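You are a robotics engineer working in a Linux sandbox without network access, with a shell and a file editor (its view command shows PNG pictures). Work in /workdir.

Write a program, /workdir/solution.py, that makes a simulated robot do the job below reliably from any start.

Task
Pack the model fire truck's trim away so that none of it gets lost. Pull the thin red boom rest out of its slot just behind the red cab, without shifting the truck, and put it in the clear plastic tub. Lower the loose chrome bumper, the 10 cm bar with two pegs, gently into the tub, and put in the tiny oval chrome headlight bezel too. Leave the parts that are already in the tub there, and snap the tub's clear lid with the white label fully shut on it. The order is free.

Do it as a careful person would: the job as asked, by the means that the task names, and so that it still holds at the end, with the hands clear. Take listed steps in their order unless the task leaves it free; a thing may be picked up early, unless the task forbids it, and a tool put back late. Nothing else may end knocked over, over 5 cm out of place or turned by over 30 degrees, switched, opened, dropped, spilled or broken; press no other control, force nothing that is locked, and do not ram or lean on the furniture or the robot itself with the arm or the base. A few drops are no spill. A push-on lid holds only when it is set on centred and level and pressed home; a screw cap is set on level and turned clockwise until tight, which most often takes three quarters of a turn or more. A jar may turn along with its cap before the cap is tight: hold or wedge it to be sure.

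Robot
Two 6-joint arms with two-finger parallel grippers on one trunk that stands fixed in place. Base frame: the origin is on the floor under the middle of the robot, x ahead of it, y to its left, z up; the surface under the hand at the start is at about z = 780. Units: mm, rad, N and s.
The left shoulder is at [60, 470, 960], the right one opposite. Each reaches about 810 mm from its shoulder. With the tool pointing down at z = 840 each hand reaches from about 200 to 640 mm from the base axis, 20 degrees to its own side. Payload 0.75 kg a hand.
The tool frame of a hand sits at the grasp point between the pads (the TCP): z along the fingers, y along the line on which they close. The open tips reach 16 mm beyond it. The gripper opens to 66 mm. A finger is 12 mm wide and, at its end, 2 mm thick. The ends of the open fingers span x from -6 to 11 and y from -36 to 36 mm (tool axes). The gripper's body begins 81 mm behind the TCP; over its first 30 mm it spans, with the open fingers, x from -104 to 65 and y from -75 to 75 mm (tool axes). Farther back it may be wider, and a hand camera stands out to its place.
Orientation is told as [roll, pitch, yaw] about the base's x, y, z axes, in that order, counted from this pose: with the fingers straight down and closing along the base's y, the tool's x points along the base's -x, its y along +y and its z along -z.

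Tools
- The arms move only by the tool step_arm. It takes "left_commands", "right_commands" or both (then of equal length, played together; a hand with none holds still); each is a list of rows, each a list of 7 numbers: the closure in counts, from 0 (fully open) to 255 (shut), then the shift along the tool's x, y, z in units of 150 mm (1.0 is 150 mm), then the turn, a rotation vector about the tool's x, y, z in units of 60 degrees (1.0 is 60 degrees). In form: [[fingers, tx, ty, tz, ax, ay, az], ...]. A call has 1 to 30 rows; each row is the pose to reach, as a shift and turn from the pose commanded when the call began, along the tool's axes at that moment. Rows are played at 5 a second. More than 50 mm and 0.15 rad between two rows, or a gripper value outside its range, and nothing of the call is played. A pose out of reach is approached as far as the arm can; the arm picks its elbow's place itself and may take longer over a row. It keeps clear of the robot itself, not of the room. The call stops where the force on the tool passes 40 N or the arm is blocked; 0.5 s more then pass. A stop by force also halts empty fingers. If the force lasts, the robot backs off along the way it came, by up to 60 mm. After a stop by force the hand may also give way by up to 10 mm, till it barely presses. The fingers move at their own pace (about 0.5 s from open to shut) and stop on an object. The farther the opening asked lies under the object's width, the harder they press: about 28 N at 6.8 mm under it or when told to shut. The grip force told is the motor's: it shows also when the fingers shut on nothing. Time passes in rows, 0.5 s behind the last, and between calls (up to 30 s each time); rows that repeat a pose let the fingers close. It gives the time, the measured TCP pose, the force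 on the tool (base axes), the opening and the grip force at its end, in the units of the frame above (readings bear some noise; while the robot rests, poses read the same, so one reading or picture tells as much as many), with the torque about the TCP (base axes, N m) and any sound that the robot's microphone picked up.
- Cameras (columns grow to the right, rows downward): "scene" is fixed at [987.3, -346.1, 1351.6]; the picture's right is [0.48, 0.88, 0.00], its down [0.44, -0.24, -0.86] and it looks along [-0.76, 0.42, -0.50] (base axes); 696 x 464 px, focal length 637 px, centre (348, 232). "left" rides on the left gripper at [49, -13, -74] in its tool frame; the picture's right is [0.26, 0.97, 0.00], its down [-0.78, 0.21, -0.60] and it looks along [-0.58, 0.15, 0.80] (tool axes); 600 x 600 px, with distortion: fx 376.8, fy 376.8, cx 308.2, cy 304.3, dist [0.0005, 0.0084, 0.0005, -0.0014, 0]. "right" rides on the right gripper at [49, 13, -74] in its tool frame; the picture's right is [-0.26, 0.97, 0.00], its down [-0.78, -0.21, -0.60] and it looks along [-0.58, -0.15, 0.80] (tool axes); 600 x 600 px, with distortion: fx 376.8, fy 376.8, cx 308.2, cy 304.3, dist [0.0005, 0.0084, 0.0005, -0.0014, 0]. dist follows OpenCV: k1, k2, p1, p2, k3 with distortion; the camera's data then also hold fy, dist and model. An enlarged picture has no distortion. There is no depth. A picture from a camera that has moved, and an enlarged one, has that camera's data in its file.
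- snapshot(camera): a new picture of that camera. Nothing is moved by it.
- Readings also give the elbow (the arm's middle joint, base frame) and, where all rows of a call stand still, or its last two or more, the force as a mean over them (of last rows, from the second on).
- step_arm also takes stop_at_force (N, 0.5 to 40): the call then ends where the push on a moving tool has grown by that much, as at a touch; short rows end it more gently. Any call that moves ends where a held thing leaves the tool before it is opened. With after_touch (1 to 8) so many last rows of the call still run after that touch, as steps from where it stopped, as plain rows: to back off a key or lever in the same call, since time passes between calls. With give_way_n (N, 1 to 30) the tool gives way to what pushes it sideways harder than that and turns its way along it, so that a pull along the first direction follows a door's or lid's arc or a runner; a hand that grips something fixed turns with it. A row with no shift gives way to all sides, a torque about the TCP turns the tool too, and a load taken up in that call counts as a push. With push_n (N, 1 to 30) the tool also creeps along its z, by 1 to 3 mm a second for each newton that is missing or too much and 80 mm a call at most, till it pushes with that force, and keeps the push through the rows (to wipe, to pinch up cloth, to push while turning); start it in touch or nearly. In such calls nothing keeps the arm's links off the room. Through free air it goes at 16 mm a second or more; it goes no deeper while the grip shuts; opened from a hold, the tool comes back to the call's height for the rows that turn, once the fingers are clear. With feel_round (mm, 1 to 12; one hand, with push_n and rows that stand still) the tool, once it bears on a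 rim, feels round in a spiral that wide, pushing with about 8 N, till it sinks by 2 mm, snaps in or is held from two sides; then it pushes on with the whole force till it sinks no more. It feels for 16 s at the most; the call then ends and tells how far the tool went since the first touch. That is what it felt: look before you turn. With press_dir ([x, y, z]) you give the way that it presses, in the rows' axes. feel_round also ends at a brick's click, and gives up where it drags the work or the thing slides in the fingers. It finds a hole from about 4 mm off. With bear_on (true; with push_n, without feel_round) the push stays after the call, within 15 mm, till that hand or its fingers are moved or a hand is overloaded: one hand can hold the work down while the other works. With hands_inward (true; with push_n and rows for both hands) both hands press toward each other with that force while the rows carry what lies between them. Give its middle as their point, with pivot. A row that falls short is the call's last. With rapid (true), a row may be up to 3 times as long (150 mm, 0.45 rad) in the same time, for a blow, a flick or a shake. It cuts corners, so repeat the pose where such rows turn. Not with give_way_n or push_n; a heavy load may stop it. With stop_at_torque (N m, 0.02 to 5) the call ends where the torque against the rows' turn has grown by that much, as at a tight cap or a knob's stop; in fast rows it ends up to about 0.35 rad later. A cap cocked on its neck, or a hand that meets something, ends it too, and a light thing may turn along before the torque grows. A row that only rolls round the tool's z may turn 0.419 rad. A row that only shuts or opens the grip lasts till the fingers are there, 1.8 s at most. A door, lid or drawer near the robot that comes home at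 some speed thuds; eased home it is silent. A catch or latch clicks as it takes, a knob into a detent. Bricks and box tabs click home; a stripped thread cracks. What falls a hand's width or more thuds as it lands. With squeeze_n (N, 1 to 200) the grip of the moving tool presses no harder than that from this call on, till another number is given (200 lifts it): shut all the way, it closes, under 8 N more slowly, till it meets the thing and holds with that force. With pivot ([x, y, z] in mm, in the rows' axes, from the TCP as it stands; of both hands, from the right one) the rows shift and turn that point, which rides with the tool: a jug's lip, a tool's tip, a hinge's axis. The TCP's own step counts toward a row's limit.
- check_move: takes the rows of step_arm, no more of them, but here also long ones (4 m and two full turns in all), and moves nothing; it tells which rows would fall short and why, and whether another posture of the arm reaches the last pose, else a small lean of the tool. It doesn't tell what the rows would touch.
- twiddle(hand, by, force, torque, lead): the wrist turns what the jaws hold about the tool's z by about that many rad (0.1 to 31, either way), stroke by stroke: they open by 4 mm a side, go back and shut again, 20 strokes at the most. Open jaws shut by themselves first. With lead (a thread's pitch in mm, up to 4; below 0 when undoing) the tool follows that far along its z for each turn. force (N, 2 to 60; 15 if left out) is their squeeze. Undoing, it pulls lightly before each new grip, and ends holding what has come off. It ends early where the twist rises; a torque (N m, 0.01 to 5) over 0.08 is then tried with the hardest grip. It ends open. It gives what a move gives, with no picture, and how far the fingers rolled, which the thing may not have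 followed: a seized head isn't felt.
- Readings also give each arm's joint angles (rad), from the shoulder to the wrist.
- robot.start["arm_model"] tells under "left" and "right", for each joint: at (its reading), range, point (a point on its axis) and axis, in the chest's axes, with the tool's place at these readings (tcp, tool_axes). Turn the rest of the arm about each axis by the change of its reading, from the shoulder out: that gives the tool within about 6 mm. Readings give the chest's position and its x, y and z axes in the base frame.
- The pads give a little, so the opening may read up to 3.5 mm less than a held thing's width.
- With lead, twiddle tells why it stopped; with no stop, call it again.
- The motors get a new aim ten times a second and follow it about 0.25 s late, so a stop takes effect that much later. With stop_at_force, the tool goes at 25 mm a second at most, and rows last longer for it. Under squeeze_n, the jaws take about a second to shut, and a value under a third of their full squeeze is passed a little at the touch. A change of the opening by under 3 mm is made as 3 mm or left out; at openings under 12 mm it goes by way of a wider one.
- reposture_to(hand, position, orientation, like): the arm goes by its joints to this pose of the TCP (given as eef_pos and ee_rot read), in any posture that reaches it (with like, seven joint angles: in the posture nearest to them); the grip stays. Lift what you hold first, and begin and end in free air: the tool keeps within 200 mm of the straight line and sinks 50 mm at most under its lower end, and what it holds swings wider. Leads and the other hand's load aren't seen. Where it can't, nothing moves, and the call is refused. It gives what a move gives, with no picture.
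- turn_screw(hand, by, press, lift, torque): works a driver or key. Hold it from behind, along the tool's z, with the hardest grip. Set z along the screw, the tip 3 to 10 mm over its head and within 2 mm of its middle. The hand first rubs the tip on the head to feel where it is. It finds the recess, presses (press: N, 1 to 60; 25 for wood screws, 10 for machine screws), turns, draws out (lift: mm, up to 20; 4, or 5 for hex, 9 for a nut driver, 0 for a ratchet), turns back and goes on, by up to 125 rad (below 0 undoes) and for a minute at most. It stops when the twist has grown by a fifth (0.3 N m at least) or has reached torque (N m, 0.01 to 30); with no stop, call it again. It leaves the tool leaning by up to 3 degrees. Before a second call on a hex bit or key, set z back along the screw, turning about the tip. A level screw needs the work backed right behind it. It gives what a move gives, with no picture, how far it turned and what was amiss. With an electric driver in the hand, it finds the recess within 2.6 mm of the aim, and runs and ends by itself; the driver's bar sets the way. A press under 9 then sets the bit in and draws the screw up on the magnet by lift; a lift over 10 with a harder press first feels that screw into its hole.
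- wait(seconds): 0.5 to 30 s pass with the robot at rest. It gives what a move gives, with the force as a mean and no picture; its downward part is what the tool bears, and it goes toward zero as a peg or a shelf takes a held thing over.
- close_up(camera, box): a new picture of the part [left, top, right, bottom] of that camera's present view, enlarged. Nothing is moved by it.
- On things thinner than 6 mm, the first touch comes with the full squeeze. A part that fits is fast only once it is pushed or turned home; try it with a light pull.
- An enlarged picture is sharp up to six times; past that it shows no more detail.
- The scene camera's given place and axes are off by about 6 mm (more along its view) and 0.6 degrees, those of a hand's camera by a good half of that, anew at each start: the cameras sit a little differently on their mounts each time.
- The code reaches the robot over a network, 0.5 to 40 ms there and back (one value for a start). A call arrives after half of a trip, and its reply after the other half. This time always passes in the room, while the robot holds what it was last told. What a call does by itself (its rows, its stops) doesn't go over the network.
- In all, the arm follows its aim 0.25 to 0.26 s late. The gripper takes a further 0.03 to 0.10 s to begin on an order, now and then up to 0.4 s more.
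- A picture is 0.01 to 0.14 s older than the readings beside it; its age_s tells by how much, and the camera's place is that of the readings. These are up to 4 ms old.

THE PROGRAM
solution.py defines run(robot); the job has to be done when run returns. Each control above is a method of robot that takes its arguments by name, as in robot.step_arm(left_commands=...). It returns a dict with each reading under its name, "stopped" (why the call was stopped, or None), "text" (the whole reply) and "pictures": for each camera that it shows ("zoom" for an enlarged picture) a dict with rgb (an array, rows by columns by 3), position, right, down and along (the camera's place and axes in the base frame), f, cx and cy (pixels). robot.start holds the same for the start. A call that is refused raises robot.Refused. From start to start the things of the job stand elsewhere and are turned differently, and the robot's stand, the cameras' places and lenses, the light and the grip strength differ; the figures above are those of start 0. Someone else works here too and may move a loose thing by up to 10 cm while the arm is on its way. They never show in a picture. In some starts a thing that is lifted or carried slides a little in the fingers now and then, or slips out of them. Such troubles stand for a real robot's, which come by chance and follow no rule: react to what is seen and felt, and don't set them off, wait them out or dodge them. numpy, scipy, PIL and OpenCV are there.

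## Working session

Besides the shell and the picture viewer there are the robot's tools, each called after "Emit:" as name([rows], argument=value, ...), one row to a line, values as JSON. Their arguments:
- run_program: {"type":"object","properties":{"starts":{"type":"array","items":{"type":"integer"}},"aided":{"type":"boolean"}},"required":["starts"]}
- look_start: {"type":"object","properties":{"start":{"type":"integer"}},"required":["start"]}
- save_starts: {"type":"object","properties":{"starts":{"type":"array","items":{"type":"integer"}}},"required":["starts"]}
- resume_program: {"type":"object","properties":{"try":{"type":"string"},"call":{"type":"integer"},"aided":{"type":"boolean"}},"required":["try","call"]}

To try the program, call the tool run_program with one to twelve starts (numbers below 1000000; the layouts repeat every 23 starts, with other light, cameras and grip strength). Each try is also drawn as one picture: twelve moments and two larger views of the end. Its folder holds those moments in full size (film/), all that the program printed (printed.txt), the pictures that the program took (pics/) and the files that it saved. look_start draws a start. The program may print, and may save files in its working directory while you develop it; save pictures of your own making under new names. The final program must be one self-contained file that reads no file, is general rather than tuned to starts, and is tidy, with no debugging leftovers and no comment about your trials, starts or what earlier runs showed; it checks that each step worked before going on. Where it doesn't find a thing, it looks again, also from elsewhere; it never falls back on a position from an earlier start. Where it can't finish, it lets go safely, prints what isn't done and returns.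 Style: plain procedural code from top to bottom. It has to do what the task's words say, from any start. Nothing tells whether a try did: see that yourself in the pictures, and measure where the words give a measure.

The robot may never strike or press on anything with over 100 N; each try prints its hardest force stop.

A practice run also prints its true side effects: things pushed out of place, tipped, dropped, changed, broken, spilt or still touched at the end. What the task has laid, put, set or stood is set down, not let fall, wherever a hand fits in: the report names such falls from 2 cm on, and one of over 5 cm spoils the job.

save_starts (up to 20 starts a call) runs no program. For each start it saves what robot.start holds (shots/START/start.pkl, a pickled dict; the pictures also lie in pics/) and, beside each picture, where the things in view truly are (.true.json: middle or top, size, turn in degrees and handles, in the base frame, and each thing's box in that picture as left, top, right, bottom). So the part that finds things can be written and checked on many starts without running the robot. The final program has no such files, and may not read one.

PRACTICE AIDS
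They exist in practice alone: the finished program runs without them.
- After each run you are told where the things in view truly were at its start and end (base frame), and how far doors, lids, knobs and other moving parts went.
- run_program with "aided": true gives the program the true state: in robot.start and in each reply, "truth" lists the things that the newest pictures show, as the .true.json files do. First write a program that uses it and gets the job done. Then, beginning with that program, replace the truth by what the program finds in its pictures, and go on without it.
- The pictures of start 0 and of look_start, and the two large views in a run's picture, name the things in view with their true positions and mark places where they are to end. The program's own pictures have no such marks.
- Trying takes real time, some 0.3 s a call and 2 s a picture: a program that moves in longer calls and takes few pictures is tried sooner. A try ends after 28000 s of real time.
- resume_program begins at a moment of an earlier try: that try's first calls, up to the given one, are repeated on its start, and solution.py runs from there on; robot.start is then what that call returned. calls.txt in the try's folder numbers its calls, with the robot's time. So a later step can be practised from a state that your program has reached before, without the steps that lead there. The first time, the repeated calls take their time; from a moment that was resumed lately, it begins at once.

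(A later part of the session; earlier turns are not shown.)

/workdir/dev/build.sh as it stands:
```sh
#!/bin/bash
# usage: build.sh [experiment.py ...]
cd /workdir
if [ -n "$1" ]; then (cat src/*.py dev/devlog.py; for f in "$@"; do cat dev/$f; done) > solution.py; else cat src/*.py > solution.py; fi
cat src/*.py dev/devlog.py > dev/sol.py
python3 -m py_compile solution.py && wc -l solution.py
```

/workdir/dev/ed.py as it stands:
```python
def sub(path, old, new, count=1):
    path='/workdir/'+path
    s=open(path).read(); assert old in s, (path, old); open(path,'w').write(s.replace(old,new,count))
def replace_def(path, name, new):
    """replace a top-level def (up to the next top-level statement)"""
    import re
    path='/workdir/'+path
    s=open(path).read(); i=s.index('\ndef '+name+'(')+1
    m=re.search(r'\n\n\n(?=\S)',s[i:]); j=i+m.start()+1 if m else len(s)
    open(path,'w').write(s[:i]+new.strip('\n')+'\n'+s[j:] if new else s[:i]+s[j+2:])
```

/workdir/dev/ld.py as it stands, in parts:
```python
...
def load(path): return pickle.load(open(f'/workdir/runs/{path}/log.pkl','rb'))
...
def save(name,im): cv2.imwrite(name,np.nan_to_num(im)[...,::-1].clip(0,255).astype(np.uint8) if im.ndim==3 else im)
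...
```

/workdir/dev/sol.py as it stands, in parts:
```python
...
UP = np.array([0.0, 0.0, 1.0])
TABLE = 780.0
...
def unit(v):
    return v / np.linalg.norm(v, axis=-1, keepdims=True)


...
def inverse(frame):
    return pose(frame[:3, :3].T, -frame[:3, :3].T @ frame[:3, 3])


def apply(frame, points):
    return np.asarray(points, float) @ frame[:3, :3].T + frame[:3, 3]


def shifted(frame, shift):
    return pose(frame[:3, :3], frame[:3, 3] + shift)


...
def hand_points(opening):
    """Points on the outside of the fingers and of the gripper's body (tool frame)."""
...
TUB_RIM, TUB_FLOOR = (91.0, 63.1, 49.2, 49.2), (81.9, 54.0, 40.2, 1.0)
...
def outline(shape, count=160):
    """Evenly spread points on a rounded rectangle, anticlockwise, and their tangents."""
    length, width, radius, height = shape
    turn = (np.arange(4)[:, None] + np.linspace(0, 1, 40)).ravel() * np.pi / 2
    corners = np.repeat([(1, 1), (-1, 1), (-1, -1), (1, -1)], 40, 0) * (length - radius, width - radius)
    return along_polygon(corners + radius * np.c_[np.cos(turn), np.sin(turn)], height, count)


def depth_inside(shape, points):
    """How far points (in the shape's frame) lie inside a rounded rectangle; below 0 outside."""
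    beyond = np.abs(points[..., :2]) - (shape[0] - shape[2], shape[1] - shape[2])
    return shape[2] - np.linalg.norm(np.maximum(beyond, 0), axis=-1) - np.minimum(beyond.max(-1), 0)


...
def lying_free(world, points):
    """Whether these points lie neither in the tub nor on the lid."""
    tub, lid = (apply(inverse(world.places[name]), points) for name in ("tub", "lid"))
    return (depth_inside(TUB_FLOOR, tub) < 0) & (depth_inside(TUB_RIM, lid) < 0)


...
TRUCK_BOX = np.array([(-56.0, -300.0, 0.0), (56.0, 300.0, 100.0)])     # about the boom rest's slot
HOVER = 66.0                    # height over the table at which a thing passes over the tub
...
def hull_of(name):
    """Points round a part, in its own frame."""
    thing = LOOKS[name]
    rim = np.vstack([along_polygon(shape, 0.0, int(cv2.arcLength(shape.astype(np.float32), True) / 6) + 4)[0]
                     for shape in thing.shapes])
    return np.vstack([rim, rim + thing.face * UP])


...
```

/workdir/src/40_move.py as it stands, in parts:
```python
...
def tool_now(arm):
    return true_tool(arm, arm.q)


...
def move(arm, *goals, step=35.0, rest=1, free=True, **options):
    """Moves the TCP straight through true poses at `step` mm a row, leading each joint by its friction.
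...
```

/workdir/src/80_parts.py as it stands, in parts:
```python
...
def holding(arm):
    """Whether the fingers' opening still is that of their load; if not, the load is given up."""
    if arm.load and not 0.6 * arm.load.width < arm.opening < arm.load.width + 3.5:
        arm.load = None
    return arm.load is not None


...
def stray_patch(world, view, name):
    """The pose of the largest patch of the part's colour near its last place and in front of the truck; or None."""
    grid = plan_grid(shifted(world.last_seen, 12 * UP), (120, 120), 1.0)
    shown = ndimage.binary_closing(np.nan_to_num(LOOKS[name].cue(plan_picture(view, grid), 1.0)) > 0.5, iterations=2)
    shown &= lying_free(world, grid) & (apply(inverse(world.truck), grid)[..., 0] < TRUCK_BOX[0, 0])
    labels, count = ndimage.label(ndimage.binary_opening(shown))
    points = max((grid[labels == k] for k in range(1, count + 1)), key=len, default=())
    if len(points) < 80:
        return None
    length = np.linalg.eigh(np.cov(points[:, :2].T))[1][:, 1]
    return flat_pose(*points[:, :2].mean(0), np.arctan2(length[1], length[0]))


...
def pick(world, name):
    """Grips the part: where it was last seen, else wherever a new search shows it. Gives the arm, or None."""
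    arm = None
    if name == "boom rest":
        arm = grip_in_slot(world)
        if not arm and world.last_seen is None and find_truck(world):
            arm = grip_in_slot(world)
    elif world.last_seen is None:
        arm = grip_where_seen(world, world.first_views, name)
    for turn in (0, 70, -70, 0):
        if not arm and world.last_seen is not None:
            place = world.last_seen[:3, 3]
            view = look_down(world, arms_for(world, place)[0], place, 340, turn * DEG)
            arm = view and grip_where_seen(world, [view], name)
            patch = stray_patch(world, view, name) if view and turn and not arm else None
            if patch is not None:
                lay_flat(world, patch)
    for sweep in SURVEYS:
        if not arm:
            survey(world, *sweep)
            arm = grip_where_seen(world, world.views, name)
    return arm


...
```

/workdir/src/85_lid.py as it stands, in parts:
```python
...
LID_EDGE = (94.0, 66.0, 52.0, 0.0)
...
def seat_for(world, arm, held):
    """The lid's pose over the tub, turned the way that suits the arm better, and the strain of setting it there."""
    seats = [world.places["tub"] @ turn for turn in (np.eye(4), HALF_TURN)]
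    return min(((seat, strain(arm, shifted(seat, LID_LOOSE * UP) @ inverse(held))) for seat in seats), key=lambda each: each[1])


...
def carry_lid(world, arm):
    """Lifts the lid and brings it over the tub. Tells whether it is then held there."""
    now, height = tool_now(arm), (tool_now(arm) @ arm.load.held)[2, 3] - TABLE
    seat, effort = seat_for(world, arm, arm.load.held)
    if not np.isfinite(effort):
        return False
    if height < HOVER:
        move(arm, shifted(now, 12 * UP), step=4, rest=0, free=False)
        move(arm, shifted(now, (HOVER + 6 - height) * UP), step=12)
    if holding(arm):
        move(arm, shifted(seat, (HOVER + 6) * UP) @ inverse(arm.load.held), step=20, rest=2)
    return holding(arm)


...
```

```bash
cd /workdir; sed -n 1,400p runs/031_start19/trace.txt | grep -n -E "TRUTH|DROP|centre_lid|lay_flat|stray|set_lid_on|grip_lid|snap_shut|stopped|take|let_go|pack|best_grasp" | cut -c1-200 | head -70
```

```text
11:  52   105s    best_grasp  bumper <405.0 299.8 780.0 y142.3 t0.0> -> left c3.7 w15 <407.4 298.0 798.0 y142.3 t0.0> [ 0.6 -0.1 -0.8] 
15:  63   127s    take left bumper <406.5 298.9 780.0 y139.9 t0.0> 14.60 -> True tip [408.6 298.1 782.8] open 14.1 F [-0.  1.  6.]
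19:  65   129s        TRUTH chrome bumper [397.0, 299.0, 802.0] -129.0 0
22:  69   142s      !! DROPPED bumper tip [411.3  52.3 847.4] open 0.0 F [ 8. -8.  3.]
24:  73   150s      TRUTH chrome bumper [397.0, 56.0, 813.0] 176.0 136
26:  73   150s    best_grasp  bumper <433.5 57.5 780.0 y97.8 t0.0> -> None 
29:  75   152s    best_grasp  bumper <436.5 65.8 780.0 y97.8 t0.0> -> None 
31:  75   152s   stray_patch  view bumper -> <437.6 65.4 780.0 y158.7 t0.0> 
32:  75   152s   lay_flat  <437.6 65.4 780.0 y158.7 t0.0> -> None 
34:  77   156s   stray_patch  view bumper -> <447.2 40.3 780.0 y129.6 t0.0> 
35:  77   156s   lay_flat  <447.2 40.3 780.0 y129.6 t0.0> -> None 
37:  79   160s    best_grasp  bumper <430.5 57.0 780.0 y97.8 t0.0> -> None 
45: 120   237s    best_grasp  bumper <219.0 -152.0 780.0 y88.9 t0.0> -> left c10.5 w15 <219.0 -150.5 799.6 y88.9 t16.0> [ 0.3 -0.6 -0.8] 
48: 124   256s    best_grasp  bumper <438.0 62.1 780.0 y97.8 t0.0> -> None 
55: 132   268s pack  bumper -> True 
59: 143   288s    take left boom rest <634.9 39.3 849.8 y0.0 t90.0> 3.00 -> True tip [621.8  36.9 862.5] open 2.6 F [-6.  5.  3.]
63: 146   296s        TRUTH boom rest [538.0, 50.0, 889.0] -89.0 1
66: 149   302s      !! DROPPED boom rest tip [458.   12.3 896.8] open 0.0 F [ 4. -8.  2.]
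68: 152   307s       TRUTH boom rest [560.0, 0.0, 796.0] -106.0 0
75: 159   317s   stray_patch  view boom rest -> <551.5 -11.0 780.0 y163.2 t0.0> 
76: 165   337s   lay_flat  <551.5 -11.0 780.0 y163.2 t0.0> -> None 
77: 168   346s      TRUTH boom rest [558.0, -17.0, 785.0] -101.0 90
79: 168   346s    best_grasp  boom rest <552.0 -27.7 780.0 y170.1 t0.0> -> None 
81: 168   346s   stray_patch  view boom rest -> <545.2 -20.8 780.0 y179.9 t0.0> 
82: 174   365s   lay_flat  <545.2 -20.8 780.0 y179.9 t0.0> -> None 
83: 177   373s      TRUTH boom rest [570.0, -30.0, 785.0] -83.0 90
85: 177   373s    best_grasp  boom rest <565.5 -40.3 780.0 y-174.4 t0.0> -> right c40.5 w18 <559.6 -40.8 797.8 y-174.4 t32.0> [ 0.4  0.5 -0.8] 
89: 195   404s    take right boom rest <568.2 -39.8 780.0 y-174.4 t0.0> 17.70 -> True tip [571.3 -36.7 788. ] open 16.6 F [-11. -12.   9.]
93: 197   406s        TRUTH boom rest [570.0, -28.0, 788.0] 172.0 90
97: 205   421s        TRUTH boom rest [422.0, -1.0, 796.0] -49.0 91
98: 205   421s        TRUTH model fire truck [639.0, -51.0, 824.0] -89.0 0
101: 209   427s   let_go right 23.60 -> None tip [411.5  -9.  853.5] open 23.7 F [ 0.  0. -8.]
103: 213   438s       TRUTH boom rest [425.0, -2.0, 783.0] 42.0 90
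108: 219   446s pack  boom rest -> True 
110: 219   446s    best_grasp  bezel <244.0 50.3 780.0 y30.0 t0.0> -> left c2.3 w8 <239.5 47.7 796.1 y30.0 t8.0> [ 0.4 -0.5 -0.8] 
114: 231   469s    take left bezel <243.5 49.6 780.0 y30.0 t0.0> 7.50 -> True tip [244.3  48.2 780.7] open 6.7 F [-5. 13.  6.]
118: 233   471s        TRUTH headlight bezel [248.0, 53.0, 790.0] -149.0 3
121: 237   480s      !! DROPPED bezel tip [278.7  23.  847.3] open 0.0 F [ 1. -1.  2.]
123: 240   485s      TRUTH boom rest [425.0, -2.0, 783.0] 49.0 90
124: 240   485s      TRUTH headlight bezel [424.0, 30.0, 785.0] -49.0 70
126: 240   485s    best_grasp  bezel <449.0 72.0 780.0 y150.0 t0.0> -> left c12.3 w15 <449.8 73.3 797.6 y60.0 t16.0> [ 0.5 -0.3 -0.8] 
129: 242   488s    best_grasp  bezel <210.0 -10.0 780.0 y30.0 t0.0> -> left c0.9 w8 <207.4 -11.5 796.0 y30.0 t0.0> [ 0.3 -0.5 -0.8] 
135: 247   492s    best_grasp  bezel <219.0 105.0 780.0 y150.0 t0.0> -> left c0.7 w8 <221.6 103.5 796.0 y150.0 t0.0> [ 0.4 -0.5 -0.8] 
142: 255   505s    best_grasp  bezel <220.0 -76.5 780.0 y90.0 t0.0> -> left c0.6 w8 <220.0 -79.5 796.0 y90.0 t0.0> [ 0.3 -0.5 -0.8] 
148: 261   513s    best_grasp  bezel <221.0 29.5 780.0 y120.0 t0.0> -> left c0.5 w8 <222.5 26.9 796.0 y120.0 t0.0> [ 0.4 -0.5 -0.8] 
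152: 264   517s    best_grasp  bezel <447.0 95.5 780.0 y0.0 t0.0> -> left c4.1 w8 <451.6 97.1 796.4 y179.7 t8.0> [ 0.6 -0.3 -0.8] 
158: 269   522s   stray_patch  view bezel -> <217.7 -80.3 780.0 y73.0 t0.0> 
159: 273   536s       !! stopped None ["right hand out of reach, approached as far as the arm can: row 16 (row 16: the arm would meet the robot's body; short by 4.0 mm and 0.0 rad)"]
160: 274   538s   lay_flat  <217.7 -80.3 780.0 y73.0 t0.0> -> None 
162: 278   548s    best_grasp  bezel <225.0 112.6 780.0 y90.0 t0.0> -> left c0.6 w8 <225.0 109.6 796.0 y90.0 t0.0> [ 0.4 -0.5 -0.8] 
168: 283   551s    best_grasp  bezel <440.0 65.6 780.0 y150.0 t0.0> -> left c19.4 w15 <441.9 68.9 797.9 y60.0 t24.0> [-0.2 -0.4 -0.9] 
171: 285   555s    best_grasp  bezel <221.0 -10.4 780.0 y90.0 t0.0> -> left c0.6 w8 <221.0 -13.4 796.0 y90.0 t0.0> [ 0.3 -0.5 -0.8] 
177: 290   559s   stray_patch  view bezel -> <220.6 52.0 780.0 y66.1 t0.0> 
178: 293   569s       !! stopped None ["left hand out of reach, approached as far as the arm can: row 20 (row 20: the arm would meet the robot's body; short by 10.0 mm and 0.0 rad)"]
179: 294   571s   lay_flat  <220.6 52.0 780.0 y66.1 t0.0> -> None 
181: 297   577s    best_grasp  bezel <448.0 72.4 780.0 y150.0 t0.0> -> left c12.3 w15 <448.8 73.7 797.6 y60.0 t16.0> [ 0.5 -0.3 -0.8] 
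184: 299   580s    best_grasp  bezel <210.0 -10.6 780.0 y30.0 t0.0> -> left c0.9 w8 <207.4 -12.1 796.0 y30.0 t0.0> [ 0.3 -0.5 -0.8] 
190: 304   584s    best_grasp  bezel <217.0 106.4 780.0 y120.0 t0.0> -> left c0.5 w8 <218.5 103.8 796.0 y120.0 t0.0> [ 0.4 -0.5 -0.8] 
196: 322   612s    best_grasp  bezel <452.0 86.6 780.0 y0.0 t0.0> -> left c6.3 w8 <452.2 89.8 797.7 y-1.1 t16.0> [ 0.6 -0.3 -0.8] 
199: 326   626s    best_grasp  bezel <436.0 58.6 780.0 y150.0 t0.0> -> left c31.2 w15 <440.6 66.6 795.4 y-120.0 t24.0> [-0.2 -0.4 -0.9] 
202: 329   636s    best_grasp  bezel <509.0 342.2 780.0 y30.0 t0.0> -> left c3.2 w8 <509.4 344.2 797.0 y-149.7 t8.0> [ 0.6 -0.  -0.8] 
209: 346   661s    best_grasp  bezel <509.0 343.5 780.0 y30.0 t0.0> -> left c3.2 w8 <509.4 345.6 797.0 y-149.7 t8.0> [ 0.6 -0.  -0.8] 
214: 351   669s    best_grasp  bezel <226.0 25.5 780.0 y90.0 t0.0> -> left c0.6 w8 <226.0 22.5 796.0 y90.0 t0.0> [ 0.4 -0.5 -0.8] 
219: 356   677s    best_grasp  bezel <430.0 76.5 780.0 y60.0 t0.0> -> left c6.6 w8 <431.9 79.8 797.9 y60.0 t24.0> [ 0.5 -0.3 -0.8] 
224: 372   706s    best_grasp  bezel <432.0 92.7 780.0 y150.0 t0.0> -> left c9.5 w8 <433.4 95.5 797.7 y151.1 t16.0> [ 0.6 -0.3 -0.8] 
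228: 376   715s    best_grasp  bezel <226.0 98.5 780.0 y90.0 t0.0> -> left c0.6 w8 <226.0 95.5 796.0 y90.0 t0.0> [ 0.4 -0.5 -0.8] 
234: 381   720s    best_grasp  bezel <446.0 42.0 780.0 y150.0 t0.0> -> None 
241: 389   732s pack  bezel -> True 
246: 401   752s   take right lid <370.7 -159.9 780.1 y-1.9 t0.3> 7.60 -> True tip [ 369.2 -219.6  781.9] open 7.7 F [-5. -4.  4.]
247: 401   752s  grip_lid  -> right 
```

```bash
cd /workdir; sed -n 120,186p runs/031_start17/trace.txt | cut -c1-200
```

```text
 213   378s  inspect_tub  -> True ('[10.1 -8.1  0. ]', 4767, None)
 213   378s pack  boom rest -> True 
 213   378s   likely_places  (view view view view) bezel -> (<349.0 144.9 780.0 y120.0 t0.0> <335.0 258.6 780.0 y60.0 t0.0> <226.0 60.9 780.0 y90.0 t0.0>) 
 213   378s    best_grasp  bezel <349.0 144.9 780.0 y120.0 t0.0> -> left c3.2 w8 <350.5 142.3 796.0 y120.0 t0.0> [ 0.5 -0.4 -0.8] 
 216   385s     match_closely view bezel <349.0 144.9 780.0 y120.0 t0.0> -> (0.79 <349.7 144.9 780.0 y110.0 t0.0>) 
 216   385s    confirm  view bezel [349.  144.9 780. ] (110 110) -> <349.7 144.9 780.0 y110.0 t0.0> 
 216   385s    best_grasp  bezel <349.7 144.9 780.0 y110.0 t0.0> -> left c3.2 w8 <350.8 142.1 796.0 y110.0 t0.0> [ 0.5 -0.4 -0.8] 
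 219   389s     match_closely view bezel <349.7 144.9 780.0 y120.0 t0.0> -> (0.78 <349.7 144.7 780.0 y110.0 t0.0>) 
 219   389s    confirm  view bezel [349.7 144.9 780. ] (110 110) -> <349.7 144.7 780.0 y110.0 t0.0> 
 225   398s    arrive left <350.8 141.9 797.5 y110.0 t0.0> [ 0.5 -0.4 -0.8] -> True off [-0.4 -0.1 -0.1] F [-9. 10.  4.]
 227   401s    take left bezel <349.7 144.7 780.0 y110.0 t0.0> 7.50 -> True tip [351.2 143.8 779. ] open 6.6 F [-8.  9.  5.]
 227   401s   grip_lying  bezel <349.0 144.9 780.0 y120.0 t0.0> -> left 
 227   401s  pick  bezel -> left 
 228   403s   lift_clear  left -> True 
 229   403s        TRUTH headlight bezel [354.0, 145.0, 794.0] 110.0 0
 229   403s    tub_off_from_afar  -> [10.1 -8.1  0. ] 
 229   403s   tub_in_place  -> True 
 232   408s      !! DROPPED bezel tip [365.2 119.7 847.2] open 0.0 F [-10.  13.  -0.]
 232   408s  stow  left -> False 
 235   412s      TRUTH headlight bezel [379.0, 94.0, 782.0] -62.0 180
 235   412s   likely_places  (view) bezel -> (<377.0 94.6 780.0 y120.0 t0.0> <227.0 101.6 780.0 y90.0 t0.0> <227.0 132.6 780.0 y90.0 t0.0>) 
 235   412s    best_grasp  bezel <377.0 94.6 780.0 y120.0 t0.0> -> left c9.5 w8 <375.1 97.9 797.9 y120.0 t24.0> [ 0.5 -0.4 -0.8] 
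 238   417s     match_closely view bezel <377.0 94.6 780.0 y120.0 t0.0> -> (0.72 <377.0 94.6 780.0 y120.0 t0.0>) 
 238   417s    confirm  view bezel [377.   94.6 780. ] (110 110) -> <377.0 94.6 780.0 y120.0 t0.0> 
 244   425s    arrive left <375.1 97.9 799.4 y120.0 t24.0> [ 0.5 -0.4 -0.8] -> True off [ 0.7 -0.1  0.2] F [-9.  8.  5.]
 246   428s    take left bezel <377.0 94.6 780.0 y120.0 t0.0> 7.50 -> True tip [379.3  93.8 781.8] open 4.5 F [-6.  6.  5.]
 246   428s   grip_lying  bezel <377.0 94.6 780.0 y120.0 t0.0> -> left 
 246   428s  pick  bezel -> left 
 247   430s   lift_clear  left -> True 
 248   430s        TRUTH headlight bezel [383.0, 92.0, 792.0] -60.0 179
 248   430s    tub_off_from_afar  -> [10.1 -8.1  0. ] 
 248   430s   tub_in_place  -> True 
 255   444s   arrive left <415.7 13.3 801.8 y18.8 t8.0> [-0. -0. -1.] -> True off [-0.1  0.1  0. ] F [-15.  18.   3.]
 256   444s        TRUTH boom rest [444.0, -42.0, 785.0] 180.0 89
 256   444s        TRUTH parts tub [432.0, -70.0, 807.0] 104.0 1
 256   444s        TRUTH chrome bumper [393.0, -87.0, 795.0] 47.0 1
 256   444s        TRUTH headlight bezel [420.0, 11.0, 785.0] -158.0 156
 256   444s        TRUTH tub lid [376.0, -200.0, 783.0] -96.0 0
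 256   444s    tub_off_from_afar  -> [  34.9 -104.3    0. ] 
 256   444s   tub_in_place  -> False 
 260   455s        TRUTH boom rest [445.0, -42.0, 785.0] -180.0 89
 260   455s        TRUTH headlight bezel [333.0, 467.0, 877.0] -1.0 157
 260   455s     refit_ring  view tub -> True <431.3 -69.4 781.5 y14.1 t0.0>
 262   457s     refit_ring  view tub -> True <431.3 -69.5 781.7 y14.1 t0.0>
 262   457s    find_ring  left tub -> view 
 267   464s    tub_off_from_afar  -> [ 8.5 -5.5 -1.7] 
 267   464s   inspect_tub  -> True ('[ 8.5 -5.5 -1.7]', 5620, None)
 270   473s    tub_off_from_afar  -> [ 8.5 -5.5 -1.7] 
 270   473s   tub_in_place  -> True 
 277   488s   arrive left <403.0 -63.7 803.1 y29.1 t16.0> [-0. -0. -1.] -> True off [-0.3  0.  -0.8] F [ 2. -5.  6.]
 278   488s        TRUTH boom rest [445.0, -42.0, 785.0] 180.0 89
 278   488s        TRUTH headlight bezel [409.0, -67.0, 787.0] -144.0 152
 278   488s    tub_off_from_afar  -> [ 8.6 -5.6 -1.7] 
 278   488s   tub_in_place  -> True 
 282   494s   let_go left 13.00 -> None tip [409.2 -66.3 851.9] open 13.5 F [-1.  2. -8.]
 282   494s  stow  left -> True 
 286   505s       TRUTH headlight bezel [409.0, -65.0, 785.0] -159.0 179
 286   505s    refit_ring  view tub -> True <431.0 -68.7 781.4 y13.6 t0.0>
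 286   505s   find_ring  right tub -> view 
 291   513s   tub_off_from_afar  -> [ 8.3 -5.6 -1.4] 
 291   513s  inspect_tub  -> True ('[ 8.3 -5.6 -1.4]', 5671, None)
 291   513s pack  bezel -> True 
 293   516s   refit_ring  view lid -> True <373.9 -199.0 780.3 y-5.9 t0.3>
 295   518s   refit_ring  view lid -> True <373.9 -199.3 780.5 y-6.0 t0.3>
 295   518s  find_ring  right lid -> view 
 295   518s   best_pinch  -> (right <3.0 -61.5 18.0 y180.0 t0.0>) 
 303   530s   arrive right <371.3 -261.7 798.5 y174.0 t0.1> -> True off [-0.2 -0.7  0.6] F [-10.  -8.   4.]
```

```bash
cd /workdir; ls runs/031_start17 runs/031_start17/film | head -50; sed -n 243,260p runs/031_start17/calls.txt | cut -c1-400; cat runs/031_start17/printed.txt | tail -30 | cut -c1-300
```

```text
runs/031_start17:
calls.txt
film
film.png
log.pkl
pics
printed.txt
solution.py
trace.txt

runs/031_start17/film:
00_0s.png
01_26s.png
02_73s.png
03_101s.png
04_148s.png
05_188s.png
06_263s.png
07_328s.png
08_455s.png
09_564s.png
10_738s.png
11_778s.png
243 424.0 s step_arm
244 425.1 s step_arm
245 426.4 s step_arm
246 428.4 s step_arm
247 430.3 s step_arm
248 430.3 s close_up
249 435.2 s step_arm
250 437.1 s step_arm
251 438.0 s step_arm
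252 439.7 s step_arm
253 441.0 s step_arm
254 442.4 s step_arm
255 443.5 s step_arm
256 443.5 s close_up
257 448.5 s step_arm
258 451.6 s step_arm
259 455.1 s step_arm
260 455.2 s snapshot
The trim is in the tub and the lid is shut.
  68   137s      !! DROPPED bumper tip [373.9 122.7 846.7] open 0.0 F [-5.  6.  1.]
 122   223s      !! DROPPED boom rest tip [489.3  54.6 896.5] open 0.0 F [-8.  9. -3.]
 232   408s      !! DROPPED bezel tip [365.2 119.7 847.2] open 0.0 F [-10.  13.  -0.]
 309   539s       !! DROPPED lid tip [ 383.9 -234.2  851.9] open 0.0 F [-2. -2. -2.]
 435   761s        !! stopped None ['heard: snap']
```

```bash
cd /workdir; ls runs/031_start17/pics | tr '\n' ' ' | cut -c1-3000; cat dev/t27.py
```

```text
000_left.json 000_left.png 000_right.json 000_right.png 000_scene.json 000_scene.png 004_left.json 004_left.png 006_left.json 006_left.png 009_left.json 009_left.png 013_right.json 013_right.png 015_right.json 015_right.png 017_right.json 017_right.png 023_left.json 023_left.png 025_left.json 025_left.png 028_left.json 028_left.png 030_left.json 030_left.png 033_left.json 033_left.png 037_right.json 037_right.png 039_right.json 039_right.png 042_right.json 042_right.png 044_right.json 044_right.png 047_right.json 047_right.png 054_left.json 054_left.png 055_zoom.json 055_zoom.png 059_left.json 059_left.png 062_left.json 062_left.png 066_left.json 066_left.png 067_zoom.json 067_zoom.png 070_left.json 070_left.png 071_zoom.json 071_zoom.png 083_zoom.json 083_zoom.png 090_left.json 090_left.png 092_left.json 092_left.png 093_zoom.json 093_zoom.png 105_zoom.json 105_zoom.png 113_zoom.json 113_zoom.png 121_left.json 121_left.png 123_left.json 123_left.png 127_left.json 127_left.png 128_zoom.json 128_zoom.png 133_left.json 133_left.png 134_zoom.json 134_zoom.png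 145_zoom.json 145_zoom.png 152_left.json 152_left.png 153_zoom.json 153_zoom.png 157_left.json 157_left.png 159_left.json 159_left.png 160_zoom.json 160_zoom.png 161_zoom.json 161_zoom.png 162_zoom.json 162_zoom.png 165_left.json 165_left.png 167_left.json 167_left.png 168_zoom.json 168_zoom.png 169_zoom.json 169_zoom.png 170_zoom.json 170_zoom.png 178_left.json 178_left.png 180_left.json 180_left.png 181_zoom.json 181_zoom.png 182_zoom.json 182_zoom.png 183_zoom.json 183_zoom.png 192_left.json 192_left.png 194_left.json 194_left.png 195_zoom.json 195_zoom.png 196_zoom.json 196_zoom.png 197_zoom.json 197_zoom.png 199_left.json 199_left.png 201_left.json 201_left.png 204_left.json 204_left.png 207_right.json 207_right.png 209_right.json 209_right.png 211_right.json 211_right.png 215_left.json 215_left.png 216_zoom.json 216_zoom.png 227_zoom.json 227_zoom.png 235_zoom.json 235_zoom.png 243_left.json 243_left.png 245_left.json 245_left.png 248_left.json 248_left.png 249_zoom.json 249_zoom.png 252_left.json 252_left.png 253_zoom.json 253_zoom.png 255_left.json 255_left.png 256_zoom.json 256_zoom.png 266_zoom.json 266_zoom.png 273_left.json 273_left.png 275_left.json 275_left.png 276_zoom.json 276_zoom.png 287_zoom.json 287_zoom.png 295_zoom.json 295_zoom.png 300_right.json 300_right.png 302_right.json 302_right.png 304_right.json 304_right.png 306_right.json 306_right.png 307_zoom.json 307_zoom.png 310_zoom.json 310_zoom.png 319_zoom.json 319_zoom.png 327_right.json 327_right.png 330_right.json 330_right.png 332_right.json 332_right.png 333_zoom.json 333_zoom.png 335_right.json 335_right.png 337_right.json 337_right.png 339_right.json 339_right.png 355_right.json 355_right.png 358_right.json 358_right.png 373_left.json 373_left.png 377_left.json 377_left.png 383_left.json 383_left.png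 391_left.json 391_left.png 404_left.json 404_left.png 408_right.json 408_right.png 410_right.json 410_right.png 412
from ld import *
import sys
R=loadrun(sys.argv[1]); ims=[]
for v in R.V:
    if v.tag in sys.argv[2].split(','):
        im=v.rgb.copy(); m=np.isnan(clear_of_fingers(v)[...,0]); im[m]=im[m]//2+np.array([0,0,100],np.uint8); ims.append(im)
ims=eval('ims['+sys.argv[3]+']')
save('m1.png',tile(ims,int(sys.argv[4]),int(sys.argv[5])))
```

```bash
cd /workdir/runs/031_start17/pics; python3 -c "
from PIL import Image
ims=[Image.open(f).convert('RGB').resize((600,600)) for f in ['275_left.png','276_zoom.png','287_zoom.png','295_zoom.png']]
m=Image.new('RGB',(1200,1200))
for i,im in enumerate(ims): m.paste(im,((i%2)*600,(i//2)*600))
m.save('/workdir/dev/m1.png')"
```

```text
(no output)
```

View /workdir/dev/m1.png

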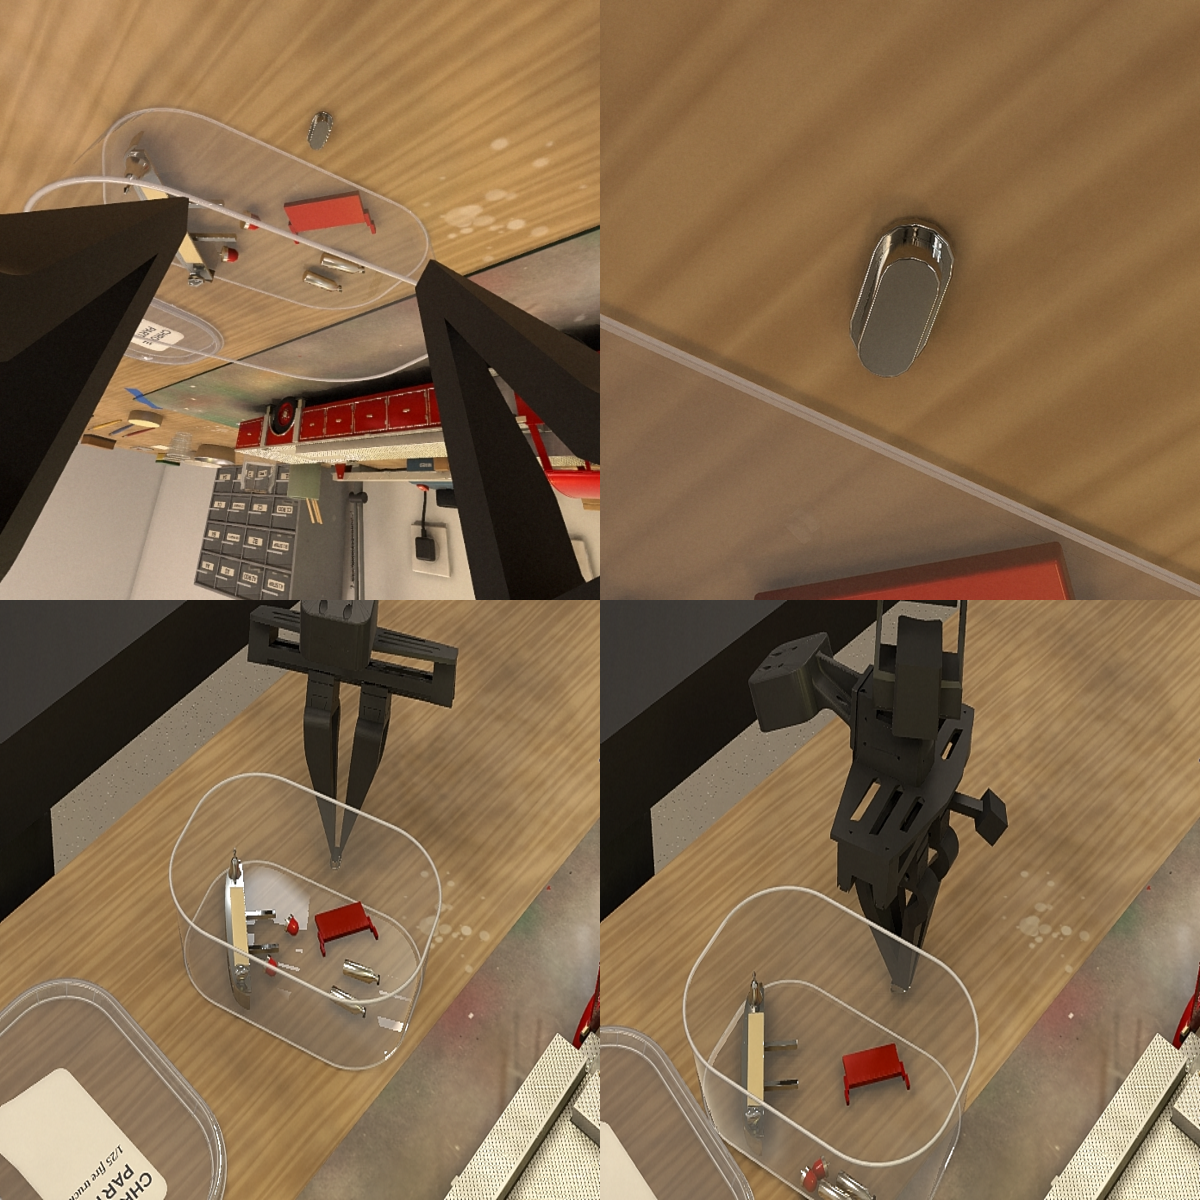

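```bash
cd /workdir; cat dev/ed.py; python3 - <<'E'
import sys; sys.path.insert(0,'dev')
from ed import *
replace_def('src/80_parts.py','lift_clear','''def lift_off_table(world, arm, hull):
    """Raises the load a little, slowly, and takes it out from under the tub's rim. hull: points round it in its frame."""
    start, tub = tool_now(arm), world.places["tub"]
    points = apply(start, np.vstack([apply(arm.load.held, hull), hand_points(arm.opening)[:4]]))
    depths = depth_inside(TUB_RIM, apply(inverse(tub), points))
    aside = unit((points[depths.argmax()] - tub[:3, 3]) * (1, 1, 0)) * np.clip(depths.max() + 18, 0, 25)
    move(arm, shifted(start, 10 * UP), shifted(start, 12 * UP + aside), step=4, rest=0, free=False)


def lift_clear(world, arm):
    """Lifts a part off the table, or draws it straight out of its slot and away from the truck. Tells whether it is still held."""
    start = tool_now(arm)
    if start[2, 3] < TABLE + HOVER:
        lift_off_table(world, arm, hull_of(arm.load.name))
    else:
        move(arm, shifted(start, 30 * UP), step=2.5, rest=0, free=False)
        if holding(arm):
            move(arm, shifted(start, 42 * UP), shifted(start, 42 * UP - 100 * world.truck[:3, 0]), step=12)
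    return holding(arm)
''')
sub('src/85_lid.py','''    if height < HOVER:
        move(arm, shifted(now, 12 * UP), step=4, rest=0, free=False)
        move(arm, shifted(now, (HOVER + 6 - height) * UP), step=12)
''','''    if height < 8:
        lift_off_table(world, arm, outline(LID_EDGE)[0])
    if holding(arm) and height < HOVER:
        over = tool_now(arm)
        move(arm, shifted(over, (now[2, 3] + HOVER + 6 - height - over[2, 3]) * UP), step=12)
''')
sub('src/80_parts.py','''    shown &= lying_free(world, grid) & (apply(inverse(world.truck), grid)[..., 0] < TRUCK_BOX[0, 0])
''','''    shown &= lying_free(world, grid) & (grid[..., 0] > 250) & (apply(inverse(world.truck), grid)[..., 0] < TRUCK_BOX[0, 0])
''')
sub('src/80_parts.py','''if view and turn and not arm else None''','''if view and turn and not arm and name != "bezel" else None''')
E
sed -n '/^def carry_lid/,/^def set_lid_on/p' src/85_lid.py
```

```text
def sub(path, old, new, count=1):
    path='/workdir/'+path
    s=open(path).read(); assert old in s, (path, old); open(path,'w').write(s.replace(old,new,count))
def replace_def(path, name, new):
    """replace a top-level def (up to the next top-level statement)"""
    import re
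    path='/workdir/'+path
    s=open(path).read(); i=s.index('\ndef '+name+'(')+1
    m=re.search(r'\n\n\n(?=\S)',s[i:]); j=i+m.start()+1 if m else len(s)
    open(path,'w').write(s[:i]+new.strip('\n')+'\n'+s[j:] if new else s[:i]+s[j+2:])
def carry_lid(world, arm):
    """Lifts the lid and brings it over the tub. Tells whether it is then held there."""
    now, height = tool_now(arm), (tool_now(arm) @ arm.load.held)[2, 3] - TABLE
    seat, effort = seat_for(world, arm, arm.load.held)
    if not np.isfinite(effort):
        return False
    if height < 8:
        lift_off_table(world, arm, outline(LID_EDGE)[0])
    if holding(arm) and height < HOVER:
        over = tool_now(arm)
        move(arm, shifted(over, (now[2, 3] + HOVER + 6 - height - over[2, 3]) * UP), step=12)
    if holding(arm):
        move(arm, shifted(seat, (HOVER + 6) * UP) @ inverse(arm.load.held), step=20, rest=2)
    return holding(arm)


def set_lid_on(world, arm):
```

```bash
cd /workdir; python3 - <<'E'
import sys; sys.path.insert(0,'dev')
from ed import *
replace_def('src/85_lid.py','carry_lid','''def carry_lid(world, arm):
    """Lifts the lid and brings it over the tub. Tells whether it is then held there."""
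    held = arm.load.held
    seat, effort = seat_for(world, arm, held)
    if not np.isfinite(effort):
        return False
    if (tool_now(arm) @ held)[2, 3] < TABLE + HOVER:
        lift_off_table(world, arm, outline(LID_EDGE)[0])
        now = tool_now(arm)
        if holding(arm):
            move(arm, shifted(now, (TABLE + HOVER + 6 - (now @ held)[2, 3]) * UP), step=12)
    if holding(arm):
        move(arm, shifted(seat, (HOVER + 6) * UP) @ inverse(held), step=20, rest=2)
    return holding(arm)
''')
E
dev/build.sh trace.py; cat dev/digest.py
```

```text
1795 solution.py
import sys,glob,re
for d in sorted(sum((glob.glob(f'/workdir/runs/{a}*/trace.txt') for a in sys.argv[1:]),[]),key=lambda p:(p.split('/')[-2][:3],int(p.split('start')[1].split('/')[0]))):
    L=open(d).read().split('\n'); o=[]
    g=lambda pat:[m.groups() if len(m.groups())>1 else m.group(1) for l in L for m in [re.search(pat,l)] if m]
    sc=[n[:2]+n[-1]+s[1:] for n,s in g(r'match_closely view ([a-z ]+?) <.*-> \((-?[\d.]+)')]
    print(d.split('/')[-2],'cal@',g(r'^ *(\d+) .*calibrate'),' '.join(sc))
    print('   take',' '.join(f'{a[0]}{n[:2]}:{w}'+('' if r=='True' else '!') for a,n,r,w in g(r' take (\w+) ([a-z ]+?) <.*-> (\w+) .*open ([\d.]+)')),
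      '| afar',''.join('-' if a=='None' else '+' for a in g(r'tub_off_from_afar +-> (\S+)')),'|',''.join(x[0] for x in g(r'tub_in_place.*-> (\w+)')),'insp',''.join(a[0] for a in g(r'inspect_tub  -> (\w+)')))
    ev=[]
    for l in L:
        m=re.search(r'lid_on_tub .*-> (.*)',l)
        if m: ev.append(re.sub(r'\s+',' ',m.group(1)).strip())
        if 'centre_lid' in l: ev.append('NUDGE')
        m=re.search(r'bear_down \w+ \[.*?\] (\d+) ->',l)
        if m: f=m.group(1)
        if 'press_lid' in l: ev.append('P'+f+l.split('-> ')[1][0])
        if 'left the tool' in l: ev.append('SLIP@'+l.split()[0])
        if 'DROPPED' in l: ev.append('DROP@'+l.split()[0])
        if 'force on the tool' in l and '!!' in l: ev.append('FSTOP@'+l.split()[0])
        if 'out of reach' in l: ev.append('REACH@'+l.split()[0])
        if 'set_lid_on' in l: ev.append('SET'+l.split('-> ')[1][0])
        if re.search(r' survey ',l) and int(l.split()[0])>30: ev.append('SURVEY@'+l.split()[0])
        if re.search(r'arrive .*-> False',l): ev.append('arr!'+l.split()[0])
        if re.search(r'(pack|stow) .*-> False',l): ev.append(l.split()[2]+'!'+l.split()[0])
    print('   ',' '.join(ev))
```

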